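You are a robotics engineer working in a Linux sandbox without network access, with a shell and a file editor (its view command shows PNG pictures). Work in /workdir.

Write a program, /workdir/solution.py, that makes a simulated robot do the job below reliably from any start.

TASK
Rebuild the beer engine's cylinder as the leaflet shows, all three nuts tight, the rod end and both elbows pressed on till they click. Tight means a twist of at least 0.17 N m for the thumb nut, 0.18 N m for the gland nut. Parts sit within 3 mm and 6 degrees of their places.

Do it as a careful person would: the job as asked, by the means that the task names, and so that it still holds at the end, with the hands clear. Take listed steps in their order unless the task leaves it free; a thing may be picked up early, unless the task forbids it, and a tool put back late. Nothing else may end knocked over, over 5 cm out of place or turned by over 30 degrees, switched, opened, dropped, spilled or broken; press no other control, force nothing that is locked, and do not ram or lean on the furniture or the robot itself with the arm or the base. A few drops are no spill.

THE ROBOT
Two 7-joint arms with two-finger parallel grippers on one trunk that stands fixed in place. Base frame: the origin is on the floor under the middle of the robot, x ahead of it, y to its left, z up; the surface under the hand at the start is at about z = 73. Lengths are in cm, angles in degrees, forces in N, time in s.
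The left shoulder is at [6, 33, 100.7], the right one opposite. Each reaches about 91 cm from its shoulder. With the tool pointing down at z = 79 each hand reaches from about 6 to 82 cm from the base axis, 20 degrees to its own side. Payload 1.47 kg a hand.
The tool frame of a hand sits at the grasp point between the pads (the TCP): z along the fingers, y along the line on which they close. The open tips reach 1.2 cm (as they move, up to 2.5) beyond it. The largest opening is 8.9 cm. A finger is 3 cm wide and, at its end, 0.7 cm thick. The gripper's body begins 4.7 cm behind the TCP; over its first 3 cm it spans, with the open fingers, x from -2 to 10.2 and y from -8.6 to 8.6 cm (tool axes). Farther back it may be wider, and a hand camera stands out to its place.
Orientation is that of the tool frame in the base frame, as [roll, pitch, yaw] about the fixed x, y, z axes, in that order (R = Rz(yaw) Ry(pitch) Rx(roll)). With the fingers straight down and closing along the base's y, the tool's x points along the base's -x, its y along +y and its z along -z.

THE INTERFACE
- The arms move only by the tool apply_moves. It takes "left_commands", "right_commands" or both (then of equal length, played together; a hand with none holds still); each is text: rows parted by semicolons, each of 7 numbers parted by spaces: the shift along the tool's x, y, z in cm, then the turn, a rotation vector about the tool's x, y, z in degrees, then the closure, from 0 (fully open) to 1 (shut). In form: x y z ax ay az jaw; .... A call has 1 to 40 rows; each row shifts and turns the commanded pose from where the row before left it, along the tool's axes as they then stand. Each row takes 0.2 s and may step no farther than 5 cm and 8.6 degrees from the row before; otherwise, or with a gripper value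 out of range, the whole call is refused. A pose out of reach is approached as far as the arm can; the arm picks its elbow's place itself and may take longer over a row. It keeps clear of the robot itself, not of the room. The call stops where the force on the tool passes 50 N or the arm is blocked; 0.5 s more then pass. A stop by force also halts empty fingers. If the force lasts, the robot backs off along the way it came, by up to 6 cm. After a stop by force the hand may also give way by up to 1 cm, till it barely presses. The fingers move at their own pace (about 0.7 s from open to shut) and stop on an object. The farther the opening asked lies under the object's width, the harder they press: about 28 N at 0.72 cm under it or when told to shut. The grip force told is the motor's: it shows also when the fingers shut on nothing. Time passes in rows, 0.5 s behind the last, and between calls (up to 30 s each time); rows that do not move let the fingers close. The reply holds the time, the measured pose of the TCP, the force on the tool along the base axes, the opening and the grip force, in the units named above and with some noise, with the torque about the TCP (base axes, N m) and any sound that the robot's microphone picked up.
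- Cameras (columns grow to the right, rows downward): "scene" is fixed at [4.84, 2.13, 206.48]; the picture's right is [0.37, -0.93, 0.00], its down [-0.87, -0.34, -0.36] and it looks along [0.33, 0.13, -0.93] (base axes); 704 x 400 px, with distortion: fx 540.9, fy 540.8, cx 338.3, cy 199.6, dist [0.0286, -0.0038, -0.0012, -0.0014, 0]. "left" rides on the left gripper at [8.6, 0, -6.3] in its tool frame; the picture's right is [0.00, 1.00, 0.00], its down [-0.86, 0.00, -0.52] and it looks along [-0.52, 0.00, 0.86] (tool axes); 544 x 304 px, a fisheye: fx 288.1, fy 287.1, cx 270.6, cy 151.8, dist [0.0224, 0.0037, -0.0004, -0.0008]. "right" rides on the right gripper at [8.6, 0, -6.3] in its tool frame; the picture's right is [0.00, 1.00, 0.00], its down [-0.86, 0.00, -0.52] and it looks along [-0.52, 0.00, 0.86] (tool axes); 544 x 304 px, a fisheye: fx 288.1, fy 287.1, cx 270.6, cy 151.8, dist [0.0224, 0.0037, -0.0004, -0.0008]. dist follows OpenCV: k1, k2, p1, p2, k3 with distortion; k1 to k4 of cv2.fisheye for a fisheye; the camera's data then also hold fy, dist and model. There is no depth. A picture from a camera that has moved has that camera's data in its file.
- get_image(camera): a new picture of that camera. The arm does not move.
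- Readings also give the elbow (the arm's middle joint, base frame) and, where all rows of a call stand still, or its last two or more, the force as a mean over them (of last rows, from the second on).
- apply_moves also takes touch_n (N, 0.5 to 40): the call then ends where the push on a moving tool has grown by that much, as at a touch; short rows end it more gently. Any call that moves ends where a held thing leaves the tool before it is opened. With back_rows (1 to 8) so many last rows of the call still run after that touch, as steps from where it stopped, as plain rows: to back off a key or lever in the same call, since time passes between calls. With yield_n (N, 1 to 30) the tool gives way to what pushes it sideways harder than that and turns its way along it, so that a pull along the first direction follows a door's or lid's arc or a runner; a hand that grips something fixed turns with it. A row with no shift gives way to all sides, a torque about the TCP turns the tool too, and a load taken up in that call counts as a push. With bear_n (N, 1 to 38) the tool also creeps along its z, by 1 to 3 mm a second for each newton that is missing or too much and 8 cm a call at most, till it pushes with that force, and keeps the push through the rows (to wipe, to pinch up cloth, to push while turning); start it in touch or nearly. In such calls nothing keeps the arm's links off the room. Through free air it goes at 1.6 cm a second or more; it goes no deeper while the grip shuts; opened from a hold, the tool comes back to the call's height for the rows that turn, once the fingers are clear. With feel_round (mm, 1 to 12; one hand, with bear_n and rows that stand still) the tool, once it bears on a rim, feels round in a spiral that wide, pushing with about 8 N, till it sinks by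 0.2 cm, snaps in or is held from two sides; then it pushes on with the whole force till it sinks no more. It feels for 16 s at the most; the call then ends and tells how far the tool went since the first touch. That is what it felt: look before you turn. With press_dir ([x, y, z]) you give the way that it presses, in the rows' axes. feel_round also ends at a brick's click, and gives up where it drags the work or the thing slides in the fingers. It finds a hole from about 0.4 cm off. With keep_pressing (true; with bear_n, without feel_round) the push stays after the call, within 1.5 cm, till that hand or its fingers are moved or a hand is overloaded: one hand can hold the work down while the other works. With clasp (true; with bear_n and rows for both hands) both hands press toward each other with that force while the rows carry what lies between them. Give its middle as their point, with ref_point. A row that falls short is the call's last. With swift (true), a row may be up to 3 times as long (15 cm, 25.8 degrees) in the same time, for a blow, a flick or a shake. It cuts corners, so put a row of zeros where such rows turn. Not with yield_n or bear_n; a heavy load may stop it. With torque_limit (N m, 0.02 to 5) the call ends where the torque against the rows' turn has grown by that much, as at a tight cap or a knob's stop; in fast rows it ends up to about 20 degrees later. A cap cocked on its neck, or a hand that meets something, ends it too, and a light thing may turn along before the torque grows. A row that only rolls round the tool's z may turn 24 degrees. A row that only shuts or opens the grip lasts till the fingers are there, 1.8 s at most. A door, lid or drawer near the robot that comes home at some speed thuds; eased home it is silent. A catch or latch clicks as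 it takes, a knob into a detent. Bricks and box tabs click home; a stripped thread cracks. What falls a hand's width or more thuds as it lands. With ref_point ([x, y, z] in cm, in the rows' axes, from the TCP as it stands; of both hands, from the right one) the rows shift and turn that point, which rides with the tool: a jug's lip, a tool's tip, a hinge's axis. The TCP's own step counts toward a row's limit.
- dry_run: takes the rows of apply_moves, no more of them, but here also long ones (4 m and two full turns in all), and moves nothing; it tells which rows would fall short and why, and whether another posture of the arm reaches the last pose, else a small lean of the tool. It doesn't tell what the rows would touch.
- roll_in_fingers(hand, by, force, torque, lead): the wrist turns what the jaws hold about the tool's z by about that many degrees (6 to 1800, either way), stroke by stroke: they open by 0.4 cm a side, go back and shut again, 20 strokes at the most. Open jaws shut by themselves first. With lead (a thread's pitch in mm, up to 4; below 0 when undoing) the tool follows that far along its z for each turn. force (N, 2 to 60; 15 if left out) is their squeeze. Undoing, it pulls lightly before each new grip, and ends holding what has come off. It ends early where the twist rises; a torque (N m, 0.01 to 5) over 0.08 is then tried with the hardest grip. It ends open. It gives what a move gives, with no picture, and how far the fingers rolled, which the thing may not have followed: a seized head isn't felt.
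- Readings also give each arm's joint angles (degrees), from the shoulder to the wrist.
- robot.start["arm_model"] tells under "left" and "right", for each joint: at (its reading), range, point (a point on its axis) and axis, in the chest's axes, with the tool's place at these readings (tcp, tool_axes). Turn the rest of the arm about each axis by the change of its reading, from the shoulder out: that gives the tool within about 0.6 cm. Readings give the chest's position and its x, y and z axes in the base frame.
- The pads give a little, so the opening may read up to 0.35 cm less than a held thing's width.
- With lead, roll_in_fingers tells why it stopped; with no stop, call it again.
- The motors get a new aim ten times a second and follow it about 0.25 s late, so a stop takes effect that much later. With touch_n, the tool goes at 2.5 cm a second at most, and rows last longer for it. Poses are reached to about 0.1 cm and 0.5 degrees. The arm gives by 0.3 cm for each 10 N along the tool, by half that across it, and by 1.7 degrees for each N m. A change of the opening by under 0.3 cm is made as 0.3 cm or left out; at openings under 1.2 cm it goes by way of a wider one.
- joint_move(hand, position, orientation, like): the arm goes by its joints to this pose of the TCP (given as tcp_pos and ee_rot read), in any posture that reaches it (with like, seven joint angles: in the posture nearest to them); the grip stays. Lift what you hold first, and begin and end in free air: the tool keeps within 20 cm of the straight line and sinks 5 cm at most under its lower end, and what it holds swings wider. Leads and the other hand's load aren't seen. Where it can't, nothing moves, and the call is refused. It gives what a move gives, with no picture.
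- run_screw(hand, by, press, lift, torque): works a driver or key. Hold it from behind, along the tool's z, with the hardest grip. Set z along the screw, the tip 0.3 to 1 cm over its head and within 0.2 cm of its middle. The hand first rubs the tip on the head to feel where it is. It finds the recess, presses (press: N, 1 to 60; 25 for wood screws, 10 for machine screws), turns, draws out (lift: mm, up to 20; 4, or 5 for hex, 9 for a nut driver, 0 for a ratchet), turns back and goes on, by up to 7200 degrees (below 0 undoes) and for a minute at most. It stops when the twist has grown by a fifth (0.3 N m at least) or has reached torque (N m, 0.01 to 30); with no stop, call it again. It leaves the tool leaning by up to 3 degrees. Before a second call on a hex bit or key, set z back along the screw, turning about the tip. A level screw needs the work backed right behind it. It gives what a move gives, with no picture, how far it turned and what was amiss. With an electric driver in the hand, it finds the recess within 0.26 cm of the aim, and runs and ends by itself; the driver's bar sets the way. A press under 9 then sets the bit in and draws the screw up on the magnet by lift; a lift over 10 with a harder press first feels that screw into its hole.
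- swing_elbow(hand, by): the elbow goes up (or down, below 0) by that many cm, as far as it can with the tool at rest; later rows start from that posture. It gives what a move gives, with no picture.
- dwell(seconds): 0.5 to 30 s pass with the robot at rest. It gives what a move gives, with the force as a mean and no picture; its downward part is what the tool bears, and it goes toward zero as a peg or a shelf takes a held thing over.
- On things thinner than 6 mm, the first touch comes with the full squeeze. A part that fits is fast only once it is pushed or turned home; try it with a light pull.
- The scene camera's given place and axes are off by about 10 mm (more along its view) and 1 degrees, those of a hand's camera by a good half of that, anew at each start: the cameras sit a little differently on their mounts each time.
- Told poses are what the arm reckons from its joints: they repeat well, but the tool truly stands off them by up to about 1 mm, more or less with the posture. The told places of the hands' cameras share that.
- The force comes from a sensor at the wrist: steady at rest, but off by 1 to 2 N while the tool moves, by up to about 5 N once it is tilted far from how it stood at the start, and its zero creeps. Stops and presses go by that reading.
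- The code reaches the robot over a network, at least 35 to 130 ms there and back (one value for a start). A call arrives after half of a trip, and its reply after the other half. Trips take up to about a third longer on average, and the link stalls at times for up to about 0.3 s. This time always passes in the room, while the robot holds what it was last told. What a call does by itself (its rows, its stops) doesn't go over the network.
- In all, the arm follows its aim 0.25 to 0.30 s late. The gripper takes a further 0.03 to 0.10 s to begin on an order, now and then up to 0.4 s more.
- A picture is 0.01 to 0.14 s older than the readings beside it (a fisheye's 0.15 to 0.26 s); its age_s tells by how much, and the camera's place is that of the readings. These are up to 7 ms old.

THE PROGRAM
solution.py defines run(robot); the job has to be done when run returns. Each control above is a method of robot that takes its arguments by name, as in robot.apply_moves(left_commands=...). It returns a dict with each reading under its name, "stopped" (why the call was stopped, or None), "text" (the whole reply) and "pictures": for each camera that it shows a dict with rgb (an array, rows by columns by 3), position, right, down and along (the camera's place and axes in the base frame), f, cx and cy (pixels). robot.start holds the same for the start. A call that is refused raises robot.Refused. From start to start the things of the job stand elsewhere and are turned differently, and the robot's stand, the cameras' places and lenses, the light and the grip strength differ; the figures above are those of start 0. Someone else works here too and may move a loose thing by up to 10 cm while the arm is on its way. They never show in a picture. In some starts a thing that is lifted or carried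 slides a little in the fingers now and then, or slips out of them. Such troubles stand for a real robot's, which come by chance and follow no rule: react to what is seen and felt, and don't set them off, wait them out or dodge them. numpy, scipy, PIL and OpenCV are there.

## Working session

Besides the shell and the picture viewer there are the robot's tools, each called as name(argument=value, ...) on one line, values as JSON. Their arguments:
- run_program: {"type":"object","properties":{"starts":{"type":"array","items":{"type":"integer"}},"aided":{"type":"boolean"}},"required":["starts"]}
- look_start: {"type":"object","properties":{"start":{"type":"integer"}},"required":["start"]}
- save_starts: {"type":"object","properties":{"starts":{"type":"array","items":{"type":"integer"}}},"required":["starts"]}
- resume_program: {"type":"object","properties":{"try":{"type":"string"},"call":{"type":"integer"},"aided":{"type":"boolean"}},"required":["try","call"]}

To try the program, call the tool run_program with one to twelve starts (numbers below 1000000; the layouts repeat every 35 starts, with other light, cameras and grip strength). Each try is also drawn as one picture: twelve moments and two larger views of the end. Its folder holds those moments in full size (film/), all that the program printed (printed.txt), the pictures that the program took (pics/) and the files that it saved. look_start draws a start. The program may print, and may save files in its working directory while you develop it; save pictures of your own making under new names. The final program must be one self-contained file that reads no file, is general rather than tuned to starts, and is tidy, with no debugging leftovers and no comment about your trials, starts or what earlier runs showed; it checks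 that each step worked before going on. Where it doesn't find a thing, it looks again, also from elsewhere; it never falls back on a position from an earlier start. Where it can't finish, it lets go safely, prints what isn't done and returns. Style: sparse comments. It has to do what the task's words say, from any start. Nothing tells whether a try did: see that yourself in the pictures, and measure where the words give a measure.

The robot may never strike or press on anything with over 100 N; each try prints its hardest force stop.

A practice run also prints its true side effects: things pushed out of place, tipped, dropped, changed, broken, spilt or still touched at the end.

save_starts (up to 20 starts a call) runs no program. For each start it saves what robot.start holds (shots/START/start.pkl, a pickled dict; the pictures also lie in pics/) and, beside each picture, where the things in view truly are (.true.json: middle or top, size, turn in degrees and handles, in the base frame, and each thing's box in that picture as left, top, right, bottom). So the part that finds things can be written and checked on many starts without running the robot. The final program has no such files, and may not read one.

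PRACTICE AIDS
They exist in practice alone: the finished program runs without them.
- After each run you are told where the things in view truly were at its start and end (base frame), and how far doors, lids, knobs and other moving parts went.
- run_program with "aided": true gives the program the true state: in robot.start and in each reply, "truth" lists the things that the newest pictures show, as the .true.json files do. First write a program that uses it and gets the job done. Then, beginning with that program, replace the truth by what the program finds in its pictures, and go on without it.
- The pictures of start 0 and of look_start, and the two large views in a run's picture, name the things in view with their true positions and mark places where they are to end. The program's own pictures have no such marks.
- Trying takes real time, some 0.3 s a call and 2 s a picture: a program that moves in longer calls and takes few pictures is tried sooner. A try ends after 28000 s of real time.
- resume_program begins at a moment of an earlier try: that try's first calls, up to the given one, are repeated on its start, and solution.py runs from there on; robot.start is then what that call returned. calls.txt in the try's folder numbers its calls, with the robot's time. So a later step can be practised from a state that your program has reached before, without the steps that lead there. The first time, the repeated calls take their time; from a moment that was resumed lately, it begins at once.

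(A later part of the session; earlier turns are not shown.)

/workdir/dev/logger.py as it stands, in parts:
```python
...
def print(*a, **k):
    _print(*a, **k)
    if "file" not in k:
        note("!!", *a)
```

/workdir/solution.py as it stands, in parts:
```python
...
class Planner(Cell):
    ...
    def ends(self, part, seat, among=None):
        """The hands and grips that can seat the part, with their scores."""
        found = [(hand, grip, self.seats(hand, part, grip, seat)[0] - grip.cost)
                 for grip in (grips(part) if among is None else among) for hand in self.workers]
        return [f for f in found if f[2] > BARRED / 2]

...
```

run_program(starts=[3034,3035,3036,3037,3038,3039,3040,3041,3042,3043,3044], aided=false)

```text
start 3034: the program ran to its end; ended at 1661 s after 911 calls; force stops 0; side effects: none; picture: runs/051_start3034/film.png
truly, at the start (base frame, cm): inlet valve middle [48.5, 21.6, 74.4], turned 118.0 degrees; barrel seal middle [51.2, 28.6, 73.3], turned 154.0 degrees; barrel seal middle [65.1, 24.3, 73.3], turned 128.0 degrees; cylinder barrel middle [71.8, 11.0, 78.9], turned 41.0 degrees; piston middle [42.0, 30.8, 83.5], turned -78.0 degrees; piston flap middle [57.4, 38.4, 73.4], turned 146.0 degrees; top end middle [63.7, -12.0, 75.2], turned 17.0 degrees; rod seal middle [55.1, 20.2, 73.5], turned -45.0 degrees; thumb nut middle [74.1, 3.8, 73.9], turned 74.0 degrees; thumb nut middle [46.9, 7.4, 73.9], turned -30.0 degrees; gland nut middle [44.4, -19.4, 74.0], turned 23.0 degrees; rod end middle [61.2, -2.4, 73.9], turned -87.0 degrees; inlet elbow middle [36.0, 30.9, 73.7], turned -72.0 degrees; outlet elbow middle [48.8, 31.1, 74.1], turned 143.0 degrees
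truly, at the end (base frame, cm): barrel seal middle [60.7, 7.0, 87.7], turned -162.0 degrees; barrel seal middle [60.7, 6.9, 76.5], turned 69.0 degrees; cylinder barrel middle [60.8, 7.0, 82.1], turned -4.0 degrees; piston middle [60.8, 7.0, 86.7], turned -108.0 degrees; piston flap middle [60.8, 7.0, 79.4], turned 112.0 degrees; top end middle [59.4, 7.0, 90.3], turned -90.0 degrees; thumb nut middle [60.8, 2.0, 90.4], turned 57.0 degrees; gland nut middle [60.9, 7.0, 92.4], turned 27.0 degrees; rod end middle [60.8, 7.0, 97.8], turned 165.0 degrees; inlet elbow middle [54.3, 7.0, 76.8], turned -89.0 degrees; outlet elbow middle [55.5, 7.0, 90.1], turned -90.0 degrees; blue stopper middle [51.3, -63.5, 76.4], turned 90.0 degrees
rod_seal: the rod seal has left the fingers
The cylinder is rebuilt.

start 3035: the program ran to its end; ended at 1589 s after 867 calls; force stops 0; side effects: none; picture: runs/051_start3035/film.png
truly, at the start (base frame, cm): inlet valve middle [50.0, 17.3, 74.4], turned -37.0 degrees; barrel seal middle [45.2, 34.6, 73.3], turned -158.0 degrees; barrel seal middle [47.9, 25.8, 73.3], turned -88.0 degrees; cylinder barrel middle [68.5, -5.7, 78.9], turned 171.0 degrees; piston middle [64.6, 29.6, 83.5], turned 116.0 degrees; piston flap middle [41.6, 13.7, 73.4], turned -95.0 degrees; top end middle [64.6, -21.9, 75.2], turned 22.0 degrees; rod seal middle [44.6, 8.4, 73.5], turned 117.0 degrees; thumb nut middle [51.2, -10.8, 73.9], turned 58.0 degrees; thumb nut middle [36.4, -16.9, 73.9], turned -118.0 degrees; gland nut middle [42.0, -16.3, 74.0], turned 172.0 degrees; rod end middle [59.9, -11.8, 73.9], turned -167.0 degrees; inlet elbow middle [67.0, 1.5, 73.7], turned -98.0 degrees; outlet elbow middle [60.6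, 14.0, 73.7], turned -62.0 degrees
truly, at the end (base frame, cm): barrel seal middle [55.9, 2.0, 76.5], turned -90.0 degrees; cylinder barrel middle [55.9, 2.0, 82.1], turned -159.0 degrees; piston middle [55.9, 1.9, 86.7], turned 86.0 degrees; piston flap middle [55.9, 1.9, 79.4], turned -115.0 degrees; top end middle [54.4, 2.0, 90.3], turned -90.0 degrees; thumb nut middle [55.8, 7.0, 90.4], turned -101.0 degrees; thumb nut middle [55.8, -3.0, 90.4], turned -84.0 degrees; gland nut middle [55.9, 2.0, 92.4], turned 168.0 degrees; rod end middle [55.9, 1.9, 97.8], turned 180.0 degrees; inlet elbow middle [49.2, 2.0, 76.8], turned -89.0 degrees; outlet elbow middle [50.5, 2.0, 90.1], turned -87.0 degrees; blue stopper middle [46.3, -68.5, 76.4], turned 90.0 degrees
The cylinder is rebuilt.

start 3036: the program ran to its end; ended at 1504 s after 800 calls; force stops 0; side effects: none; picture: runs/051_start3036/film.png
truly, at the start (base frame, cm): inlet valve middle [62.0, 13.6, 74.4], turned 175.0 degrees; barrel seal middle [50.3, 10.7, 73.3], turned -58.0 degrees; barrel seal middle [51.9, 22.3, 73.3], turned 15.0 degrees; cylinder barrel middle [53.6, 36.5, 78.9], turned -63.0 degrees; piston middle [68.0, 8.7, 83.5], turned 19.0 degrees; piston flap middle [66.0, 28.4, 73.4], turned 115.0 degrees; top end middle [76.2, -21.2, 75.2], turned 141.0 degrees; rod seal middle [41.4, 20.4, 73.5], turned 166.0 degrees; thumb nut middle [47.9, -32.2, 73.9], turned -27.0 degrees; thumb nut middle [49.7, -22.8, 73.9], turned 68.0 degrees; gland nut middle [52.4, 0.5, 74.0], turned 27.0 degrees; rod end middle [55.2, -21.4, 73.9], turned 18.0 degrees; inlet elbow middle [55.4, -11.4, 73.7], turned 105.0 degrees; outlet elbow middle [42.8, 20.4, 73.7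], turned 148.0 degrees
truly, at the end (base frame, cm): barrel seal middle [65.8, -3.1, 76.5], turned -87.0 degrees; cylinder barrel middle [65.8, -3.0, 82.1], turned -153.0 degrees; piston middle [65.8, -3.0, 86.7], turned 19.0 degrees; top end middle [64.4, -3.0, 90.3], turned -90.0 degrees; thumb nut middle [65.8, -8.0, 90.4], turned 38.0 degrees; thumb nut middle [65.8, 2.0, 90.4], turned 71.0 degrees; gland nut middle [65.9, -3.0, 92.4], turned 16.0 degrees; rod end middle [65.8, -3.0, 97.8], turned 135.0 degrees; inlet elbow middle [59.3, -3.0, 76.8], turned -90.0 degrees; outlet elbow middle [60.5, -2.9, 90.1], turned -91.0 degrees
The cylinder is rebuilt.

start 3037: the program ran to its end; ended at 1485 s after 816 calls; force stops 0; side effects: none; picture: runs/051_start3037/film.png
truly, at the start (base frame, cm): inlet valve middle [44.7, -15.6, 74.4], turned 30.0 degrees; barrel seal middle [66.7, 22.4, 73.3], turned 95.0 degrees; barrel seal middle [43.2, 29.7, 73.3], turned 156.0 degrees; cylinder barrel middle [54.8, 26.1, 78.9], turned -136.0 degrees; piston middle [60.0, 34.1, 83.5], turned 176.0 degrees; piston flap middle [46.9, 13.6, 73.4], turned 23.0 degrees; top end middle [55.5, -8.9, 75.2], turned -152.0 degrees; rod seal middle [46.0, 3.3, 73.5], turned -88.0 degrees; thumb nut middle [61.1, -23.1, 73.9], turned -26.0 degrees; thumb nut middle [55.8, -20.1, 73.9], turned -144.0 degrees; gland nut middle [72.1, -10.2, 74.0], turned 179.0 degrees; rod end middle [49.9, 5.6, 73.9], turned 121.0 degrees; inlet elbow middle [37.4, -12.4, 73.7], turned 11.0 degrees; outlet elbow middle [37.9, 31.1, 74.6], turned -164.0 degrees
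truly, at the end (base frame, cm): barrel seal middle [60.8, 7.0, 76.5], turned 22.0 degrees; cylinder barrel middle [60.8, 7.0, 82.1], turned 164.0 degrees; piston middle [60.8, 7.0, 86.7], turned 146.0 degrees; piston flap middle [60.8, 7.0, 79.4], turned -10.0 degrees; top end middle [59.4, 7.0, 90.3], turned -90.0 degrees; thumb nut middle [60.8, 2.0, 90.4], turned 31.0 degrees; thumb nut middle [60.8, 12.0, 90.4], turned -106.0 degrees; gland nut middle [60.9, 7.0, 92.4], turned -175.0 degrees; rod end middle [60.8, 7.0, 97.8], turned 165.0 degrees; inlet elbow middle [54.3, 7.0, 76.8], turned -91.0 degrees; outlet elbow middle [55.5, 7.0, 90.1], turned -89.0 degrees; blue stopper middle [51.3, -63.5, 76.4], turned 90.0 degrees
The cylinder is rebuilt.

start 3038: the program ran to its end; ended at 1585 s after 867 calls; force stops 0; side effects: none; picture: runs/051_start3038/film.png
truly, at the start (base frame, cm): inlet valve middle [41.0, -10.8, 74.4], turned 13.0 degrees; barrel seal middle [44.9, 29.6, 73.3], turned -80.0 degrees; barrel seal middle [54.4, 29.6, 73.3], turned 76.0 degrees; cylinder barrel middle [48.4, 49.2, 78.9], turned 104.0 degrees; piston middle [71.0, 17.0, 83.5], turned -65.0 degrees; piston flap middle [66.8, 24.4, 73.4], turned -164.0 degrees; top end middle [60.4, -12.3, 75.2], turned -144.0 degrees; rod seal middle [46.6, 9.9, 73.5], turned 67.0 degrees; thumb nut middle [52.7, 19.9, 73.9], turned -99.0 degrees; thumb nut middle [46.5, -3.5, 73.9], turned 84.0 degrees; gland nut middle [36.5, 17.2, 74.0], turned -22.0 degrees; rod end middle [44.1, -16.5, 73.9], turned -154.0 degrees; inlet elbow middle [38.0, 24.2, 73.7], turned 37.0 degrees; outlet elbow middle [50.7, 1.3, 73.7], turned -67.0 degrees
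truly, at the end (base frame, cm): barrel seal middle [60.9, 7.0, 76.5], turned -14.0 degrees; cylinder barrel middle [60.9, 6.9, 82.1], turned 13.0 degrees; piston middle [60.8, 7.0, 86.7], turned -77.0 degrees; piston flap middle [60.8, 6.9, 79.4], turned -156.0 degrees; top end middle [59.4, 7.0, 90.3], turned -90.0 degrees; thumb nut middle [60.8, 12.0, 90.4], turned -63.0 degrees; thumb nut middle [60.8, 2.0, 90.4], turned 18.0 degrees; gland nut middle [60.9, 7.0, 92.4], turned 30.0 degrees; rod end middle [60.8, 7.0, 97.8], turned 125.0 degrees; inlet elbow middle [54.2, 7.0, 76.8], turned -90.0 degrees; outlet elbow middle [55.5, 7.0, 90.1], turned -90.0 degrees; blue stopper middle [51.3, -63.5, 76.4], turned 90.0 degrees
upper_seal: the barrel seal has left the fingers
The cylinder is rebuilt.

start 3039: the program ran to its end; ended at 1686 s after 925 calls; force stops 0; side effects: none; picture: runs/051_start3039/film.png
truly, at the start (base frame, cm): inlet valve middle [56.5, 19.2, 74.4], turned -108.0 degrees; barrel seal middle [48.0, 9.0, 73.3], turned -176.0 degrees; barrel seal middle [55.1, 28.7, 73.3], turned 116.0 degrees; cylinder barrel middle [69.8, 25.5, 78.9], turned 154.0 degrees; piston middle [70.5, 16.4, 83.5], turned 47.0 degrees; piston flap middle [65.4, 35.7, 73.4], turned -154.0 degrees; top end middle [69.3, -19.0, 75.2], turned -176.0 degrees; rod seal middle [73.2, 9.3, 73.5], turned 95.0 degrees; thumb nut middle [46.2, -8.4, 73.9], turned -93.0 degrees; thumb nut middle [72.7, -10.6, 73.9], turned -58.0 degrees; gland nut middle [74.2, -0.2, 74.0], turned -155.0 degrees; rod end middle [45.9, -2.7, 73.9], turned 1.0 degrees; inlet elbow middle [57.6, -25.5, 73.7], turned -125.0 degrees; outlet elbow middle [46.7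, 24.3, 73.7], turned -176.0 degrees
truly, at the end (base frame, cm): barrel seal middle [60.9, 2.0, 76.5], turned -115.0 degrees; barrel seal middle [61.0, 2.0, 87.7], turned 103.0 degrees; cylinder barrel middle [61.0, 2.0, 82.1], turned 125.0 degrees; piston middle [60.9, 2.0, 86.7], turned 31.0 degrees; piston flap middle [60.9, 2.0, 79.4], turned 113.0 degrees; top end middle [59.4, 2.0, 90.3], turned -90.0 degrees; thumb nut middle [60.8, 7.0, 90.4], turned -29.0 degrees; thumb nut middle [60.8, -3.0, 90.4], turned -8.0 degrees; gland nut middle [60.9, 2.0, 92.4], turned 153.0 degrees; rod end middle [60.9, 2.0, 97.8], turned 150.0 degrees; inlet elbow middle [54.2, 2.0, 76.8], turned -90.0 degrees; outlet elbow middle [55.5, 2.0, 90.1], turned -88.0 degrees
The cylinder is rebuilt.

start 3040: the program ran to its end; ended at 1478 s after 843 calls; force stops 0; side effects: none; picture: runs/051_start3040/film.png
truly, at the start (base frame, cm): inlet valve middle [44.0, 27.5, 74.4], turned 71.0 degrees; barrel seal middle [51.4, 26.7, 73.3], turned -12.0 degrees; barrel seal middle [48.4, 39.0, 73.3], turned -177.0 degrees; cylinder barrel middle [56.6, 48.1, 78.9], turned 29.0 degrees; piston middle [37.8, 41.5, 83.5], turned 171.0 degrees; piston flap middle [65.6, 26.3, 73.4], turned -14.0 degrees; top end middle [62.2, -5.7, 75.2], turned 5.0 degrees; rod seal middle [63.2, 34.1, 73.5], turned -108.0 degrees; thumb nut middle [54.9, -15.0, 73.9], turned -43.0 degrees; thumb nut middle [47.7, 3.7, 73.9], turned 78.0 degrees; gland nut middle [46.8, -5.1, 74.0], turned -171.0 degrees; rod end middle [41.0, 2.2, 73.9], turned 73.0 degrees; inlet elbow middle [36.3, -15.9, 73.7], turned -51.0 degrees; outlet elbow middle [37.9, -10.3, 73.7], turned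 -55.0 degrees
truly, at the end (base frame, cm): barrel seal middle [60.8, 12.1, 76.5], turned -103.0 degrees; cylinder barrel middle [60.9, 12.1, 82.1], turned -48.0 degrees; piston middle [60.9, 12.0, 86.7], turned 139.0 degrees; top end middle [59.4, 12.0, 90.3], turned -90.0 degrees; thumb nut middle [60.8, 7.0, 90.4], turned -124.0 degrees; thumb nut middle [60.8, 17.0, 90.4], turned 122.0 degrees; gland nut middle [60.9, 12.0, 92.4], turned -153.0 degrees; rod end middle [60.9, 11.9, 97.8], turned 135.0 degrees; inlet elbow middle [54.3, 12.0, 76.8], turned -91.0 degrees; outlet elbow middle [55.5, 12.0, 90.1], turned -88.0 degrees; blue stopper middle [51.3, -58.5, 76.4], turned 90.0 degrees; red stopper middle [51.3, -64.5, 76.4], turned 90.0 degrees
The cylinder is rebuilt.

start 3041: the program ran to its end; ended at 1960 s after 1015 calls; force stops 0; side effects: none; picture: runs/051_start3041/film.png
truly, at the start (base frame, cm): inlet valve middle [52.8, 5.4, 75.2], turned -142.0 degrees; barrel seal middle [54.2, 19.3, 73.3], turned 89.0 degrees; barrel seal middle [46.6, 20.8, 73.3], turned 91.0 degrees; cylinder barrel middle [52.0, -8.9, 78.9], turned 24.0 degrees; piston middle [63.9, 27.1, 83.5], turned -20.0 degrees; piston flap middle [51.7, 4.8, 73.4], turned -87.0 degrees; top end middle [56.3, -27.2, 75.2], turned 83.0 degrees; rod seal middle [71.1, 11.2, 73.5], turned 105.0 degrees; thumb nut middle [60.2, 15.6, 73.9], turned 92.0 degrees; thumb nut middle [68.1, -18.7, 73.9], turned -91.0 degrees; gland nut middle [43.7, -23.8, 74.0], turned -42.0 degrees; rod end middle [45.2, -12.8, 73.9], turned 71.0 degrees; inlet elbow middle [72.7, -13.2, 73.7], turned -12.0 degrees; outlet elbow middle [41.1, -7.2, 73.7], turned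 53.0 degrees
truly, at the end (base frame, cm): barrel seal middle [65.8, -2.9, 76.5], turned 18.0 degrees; cylinder barrel middle [65.8, -2.9, 82.1], turned 54.0 degrees; piston middle [65.9, -2.9, 86.7], turned -51.0 degrees; piston flap middle [65.9, -2.9, 79.4], turned -77.0 degrees; top end middle [64.4, -3.0, 90.3], turned -90.0 degrees; thumb nut middle [65.8, -8.0, 90.4], turned 112.0 degrees; thumb nut middle [65.8, 2.0, 90.4], turned -42.0 degrees; gland nut middle [65.9, -3.0, 92.4], turned -27.0 degrees; rod end middle [65.9, -3.0, 97.9], turned 46.0 degrees; inlet elbow middle [59.3, -3.0, 76.8], turned -89.0 degrees; outlet elbow middle [60.5, -3.0, 90.1], turned -89.0 degrees
gland_nut: the gland nut has left the fingers
rod_end: the rod end has left the fingers
The cylinder is rebuilt.

start 3042: the program ran to its end; ended at 1518 s after 835 calls; force stops 0; side effects: none; picture: runs/051_start3042/film.png
truly, at the start (base frame, cm): inlet valve middle [61.7, 32.9, 75.0], turned -52.0 degrees; barrel seal middle [42.8, 29.6, 73.3], turned 94.0 degrees; barrel seal middle [38.5, 56.8, 73.3], turned -110.0 degrees; cylinder barrel middle [52.5, 64.6, 78.9], turned 137.0 degrees; piston middle [45.9, 73.5, 83.5], turned -129.0 degrees; piston flap middle [46.8, 52.2, 73.4], turned -65.0 degrees; top end middle [62.9, 18.1, 75.2], turned 9.0 degrees; rod seal middle [31.8, 58.5, 73.5], turned -78.0 degrees; thumb nut middle [43.4, 45.9, 73.9], turned -21.0 degrees; thumb nut middle [41.2, 22.7, 73.9], turned -28.0 degrees; gland nut middle [50.4, 22.9, 74.0], turned -176.0 degrees; rod end middle [47.0, 17.7, 73.9], turned 158.0 degrees; inlet elbow middle [33.1, 17.6, 73.7], turned 106.0 degrees; outlet elbow middle [30.1,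 62.9, 73.7], turned -98.0 degrees
truly, at the end (base frame, cm): barrel seal middle [55.8, 37.0, 76.5], turned 169.0 degrees; cylinder barrel middle [55.7, 37.0, 82.1], turned 167.0 degrees; piston middle [55.8, 37.0, 86.7], turned -174.0 degrees; top end middle [54.4, 37.0, 90.3], turned -90.0 degrees; thumb nut middle [55.8, 42.0, 90.4], turned 159.0 degrees; thumb nut middle [55.8, 32.0, 90.4], turned -128.0 degrees; gland nut middle [55.9, 37.0, 92.4], turned 123.0 degrees; rod end middle [55.8, 37.0, 97.8], turned -52.0 degrees; inlet elbow middle [49.2, 37.0, 76.8], turned -90.0 degrees; outlet elbow middle [50.5, 37.0, 90.1], turned -89.0 degrees; green stopper middle [46.3, -45.5, 76.4], turned 90.0 degrees; red stopper middle [46.3, -39.5, 76.4], turned 90.0 degrees; blue stopper middle [46.3, -33.5, 76.4], turned 90.0 degrees; red decanter middle [55.3, -36.0, 79.7], turned 90.0 degrees
gland_nut: the gland nut has left the fingers
The cylinder is rebuilt.

start 3043: the program ran to its end; ended at 1822 s after 942 calls; force stops 0; side effects: none; picture: runs/051_start3043/film.png
truly, at the start (base frame, cm): inlet valve middle [49.0, 11.8, 74.4], turned 56.0 degrees; barrel seal middle [60.0, 19.5, 73.3], turned 93.0 degrees; barrel seal middle [42.6, 28.5, 73.3], turned 175.0 degrees; cylinder barrel middle [35.3, 12.9, 78.9], turned -92.0 degrees; piston middle [59.1, 11.9, 83.5], turned 3.0 degrees; piston flap middle [68.4, 11.5, 73.4], turned -69.0 degrees; top end middle [61.2, -22.3, 75.2], turned 52.0 degrees; rod seal middle [44.0, 17.4, 73.5], turned -109.0 degrees; thumb nut middle [49.8, -20.6, 73.9], turned -86.0 degrees; thumb nut middle [44.0, -14.5, 73.9], turned -34.0 degrees; gland nut middle [42.5, -2.9, 74.0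], turned 157.0 degrees; rod end middle [42.1, -27.4, 73.9], turned -70.0 degrees; inlet elbow middle [62.0, 3.9, 74.4], turned 35.0 degrees; outlet elbow middle [63.6, -3.3, 73.7], turned -24.0 degrees
truly, at the end (base frame, cm): barrel seal middle [55.8, -3.0, 76.5], turned 18.0 degrees; cylinder barrel middle [55.8, -2.9, 82.2], turned -121.0 degrees; piston middle [55.8, -2.9, 86.7], turned -10.0 degrees; top end middle [54.4, -3.0, 90.3], turned -90.0 degrees; thumb nut middle [55.8, -8.0, 90.4], turned -171.0 degrees; thumb nut middle [55.8, 2.0, 90.4], turned 73.0 degrees; gland nut middle [55.9, -3.0, 92.4], turned 127.0 degrees; rod end middle [55.9, -2.9, 97.8], turned -180.0 degrees; inlet elbow middle [49.3, -3.0, 76.8], turned -88.0 degrees; outlet elbow middle [50.5, -3.0, 90.1], turned -89.0 degrees
The cylinder is rebuilt.

start 3044: the program ran to its end; ended at 1571 s after 816 calls; force stops 0; side effects: none; picture: runs/051_start3044/film.png
truly, at the start (base frame, cm): inlet valve middle [47.0, 42.8, 74.4], turned 88.0 degrees; barrel seal middle [64.5, 32.4, 73.3], turned 2.0 degrees; barrel seal middle [43.5, 12.2, 73.3], turned -145.0 degrees; cylinder barrel middle [65.8, 18.2, 78.9], turned -132.0 degrees; piston middle [43.4, 48.7, 83.5], turned -131.0 degrees; piston flap middle [35.9, 28.6, 73.4], turned 43.0 degrees; top end middle [55.7, -7.5, 75.2], turned -174.0 degrees; rod seal middle [48.5, 22.8, 73.5], turned 104.0 degrees; thumb nut middle [65.6, 4.2, 73.9], turned 128.0 degrees; thumb nut middle [43.7, 19.9, 73.9], turned 121.0 degrees; gland nut middle [41.0, 0.4, 74.0], turned 45.0 degrees; rod end middle [43.4, -9.8, 73.9], turned 168.0 degrees; inlet elbow middle [50.6, 28.1, 73.7], turned 40.0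 degrees; outlet elbow middle [50.2, 4.9, 74.3], turned 103.0 degrees
truly, at the end (base frame, cm): barrel seal middle [55.8, 12.0, 76.5], turned 158.0 degrees; cylinder barrel middle [55.9, 12.0, 82.1], turned -178.0 degrees; piston middle [55.8, 12.0, 86.7], turned 168.0 degrees; top end middle [54.4, 12.0, 90.3], turned -90.0 degrees; thumb nut middle [55.8, 7.0, 90.4], turned 177.0 degrees; thumb nut middle [55.8, 17.0, 90.4], turned 122.0 degrees; gland nut middle [55.9, 12.0, 92.4], turned 48.0 degrees; rod end middle [55.8, 12.0, 97.8], turned -61.0 degrees; inlet elbow middle [49.2, 12.0, 76.8], turned -90.0 degrees; outlet elbow middle [50.5, 12.0, 90.1], turned -90.0 degrees; blue stopper middle [46.3, -58.5, 76.4], turned 90.0 degrees; red stopper middle [46.3, -64.5, 76.4], turned 90.0 degrees; red decanter middle [55.3, -61.0, 79.7], turned 90.0 degrees
The cylinder is rebuilt.
```

```bash
cd /workdir && cmp solution.py runs/051_start3044/solution.py && cmp solution.py runs/049_start3010/solution.py && echo same
sed -i 's/(330,330)/(260,260)/' dev/ends.py
python3 dev/ends.py 050 "[(58.6,-41.6),(60.9,12),(60.9,7),(60.9,12),(65.9,7),(60.9,12),(55.9,7),(60.9,2),(50.9,-8),(60.9,2),(55.9,7),(55.9,12)]" && cp /tmp/m.png /tmp/a.png
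python3 dev/ends.py 051 "[(60.9,7),(55.9,2),(65.9,-3),(60.9,7),(60.9,7),(60.9,2),(60.9,12),(65.9,-3),(55.9,37),(55.9,-3),(55.9,12)]" && cp /tmp/m.png /tmp/b.png
python3 - <<'EOF'
import cv2,numpy as np,glob,re
cv2.imwrite('/tmp/ends.png',np.hstack([cv2.imread('/tmp/a.png'),cv2.imread('/tmp/b.png')]))
fs=sorted(glob.glob('runs/051_start3034/pics/*.png'),key=lambda f:int(f.split('/')[-1].split('_')[0]))
ims=[cv2.imread(f)[::-1,::-1] for f in (fs[-9],fs[-7],fs[-6],fs[-1])]
cv2.imwrite('/tmp/n.png',np.vstack([np.hstack(ims[:2]),np.hstack(ims[2:])]))
n=k=0; other=[]
for d in sorted(glob.glob('runs/049_*')+glob.glob('runs/05[01]_*')):
    L=[l for l in open(d+'/printed.txt').read().split('\n') if l.strip()]
    s=sum('left the fingers' in l for l in L); n+=s; k+=s>0
    other+=[(d[-4:],l) for l in L if 'left the fingers' not in l and l!='The cylinder is rebuilt.']
print(n,k,other)
EOF
```

```text
same
21 14 [('3015', 'barrel: the barrel does not go in'), ('3030', 'rod_seal: the right hand finds no way to [ 51.  -8. 102.]')]
```

View /tmp/n.png

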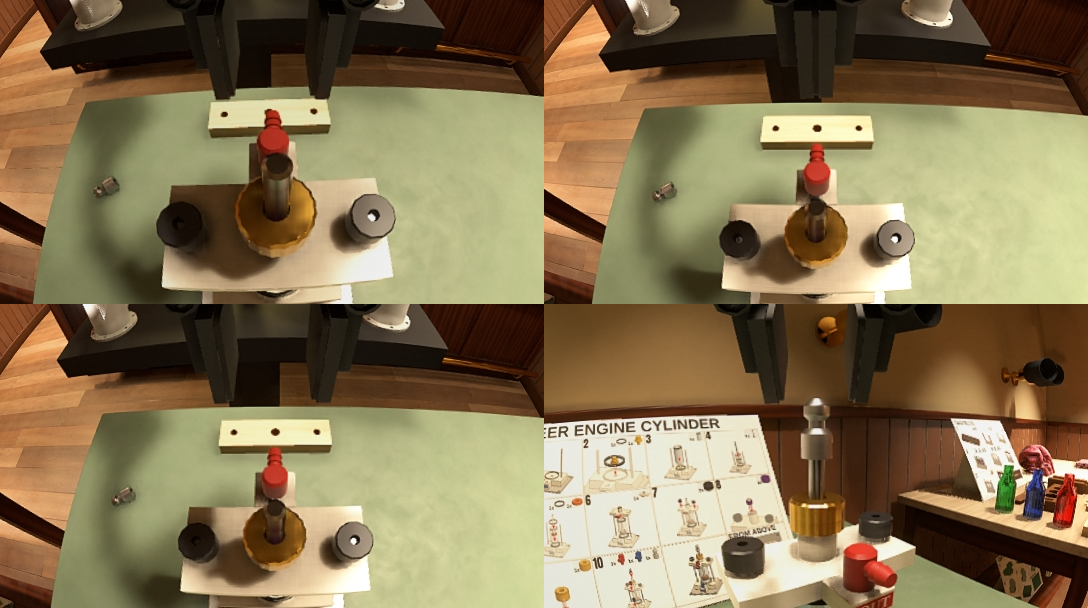

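View /tmp/ends.png

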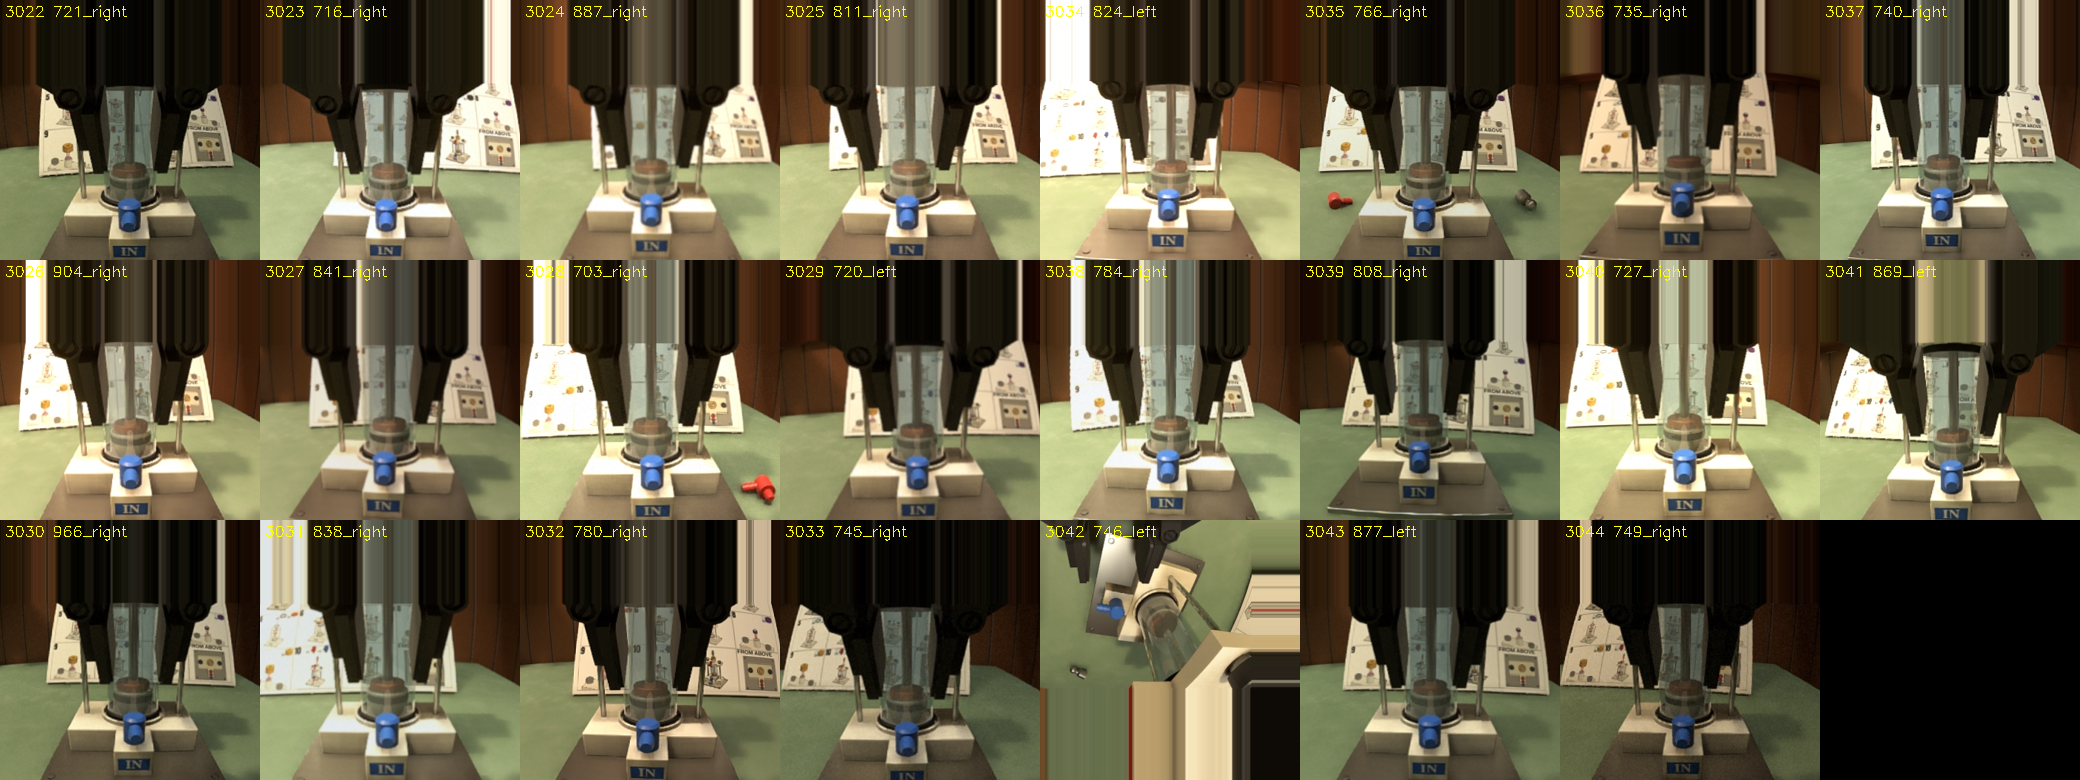

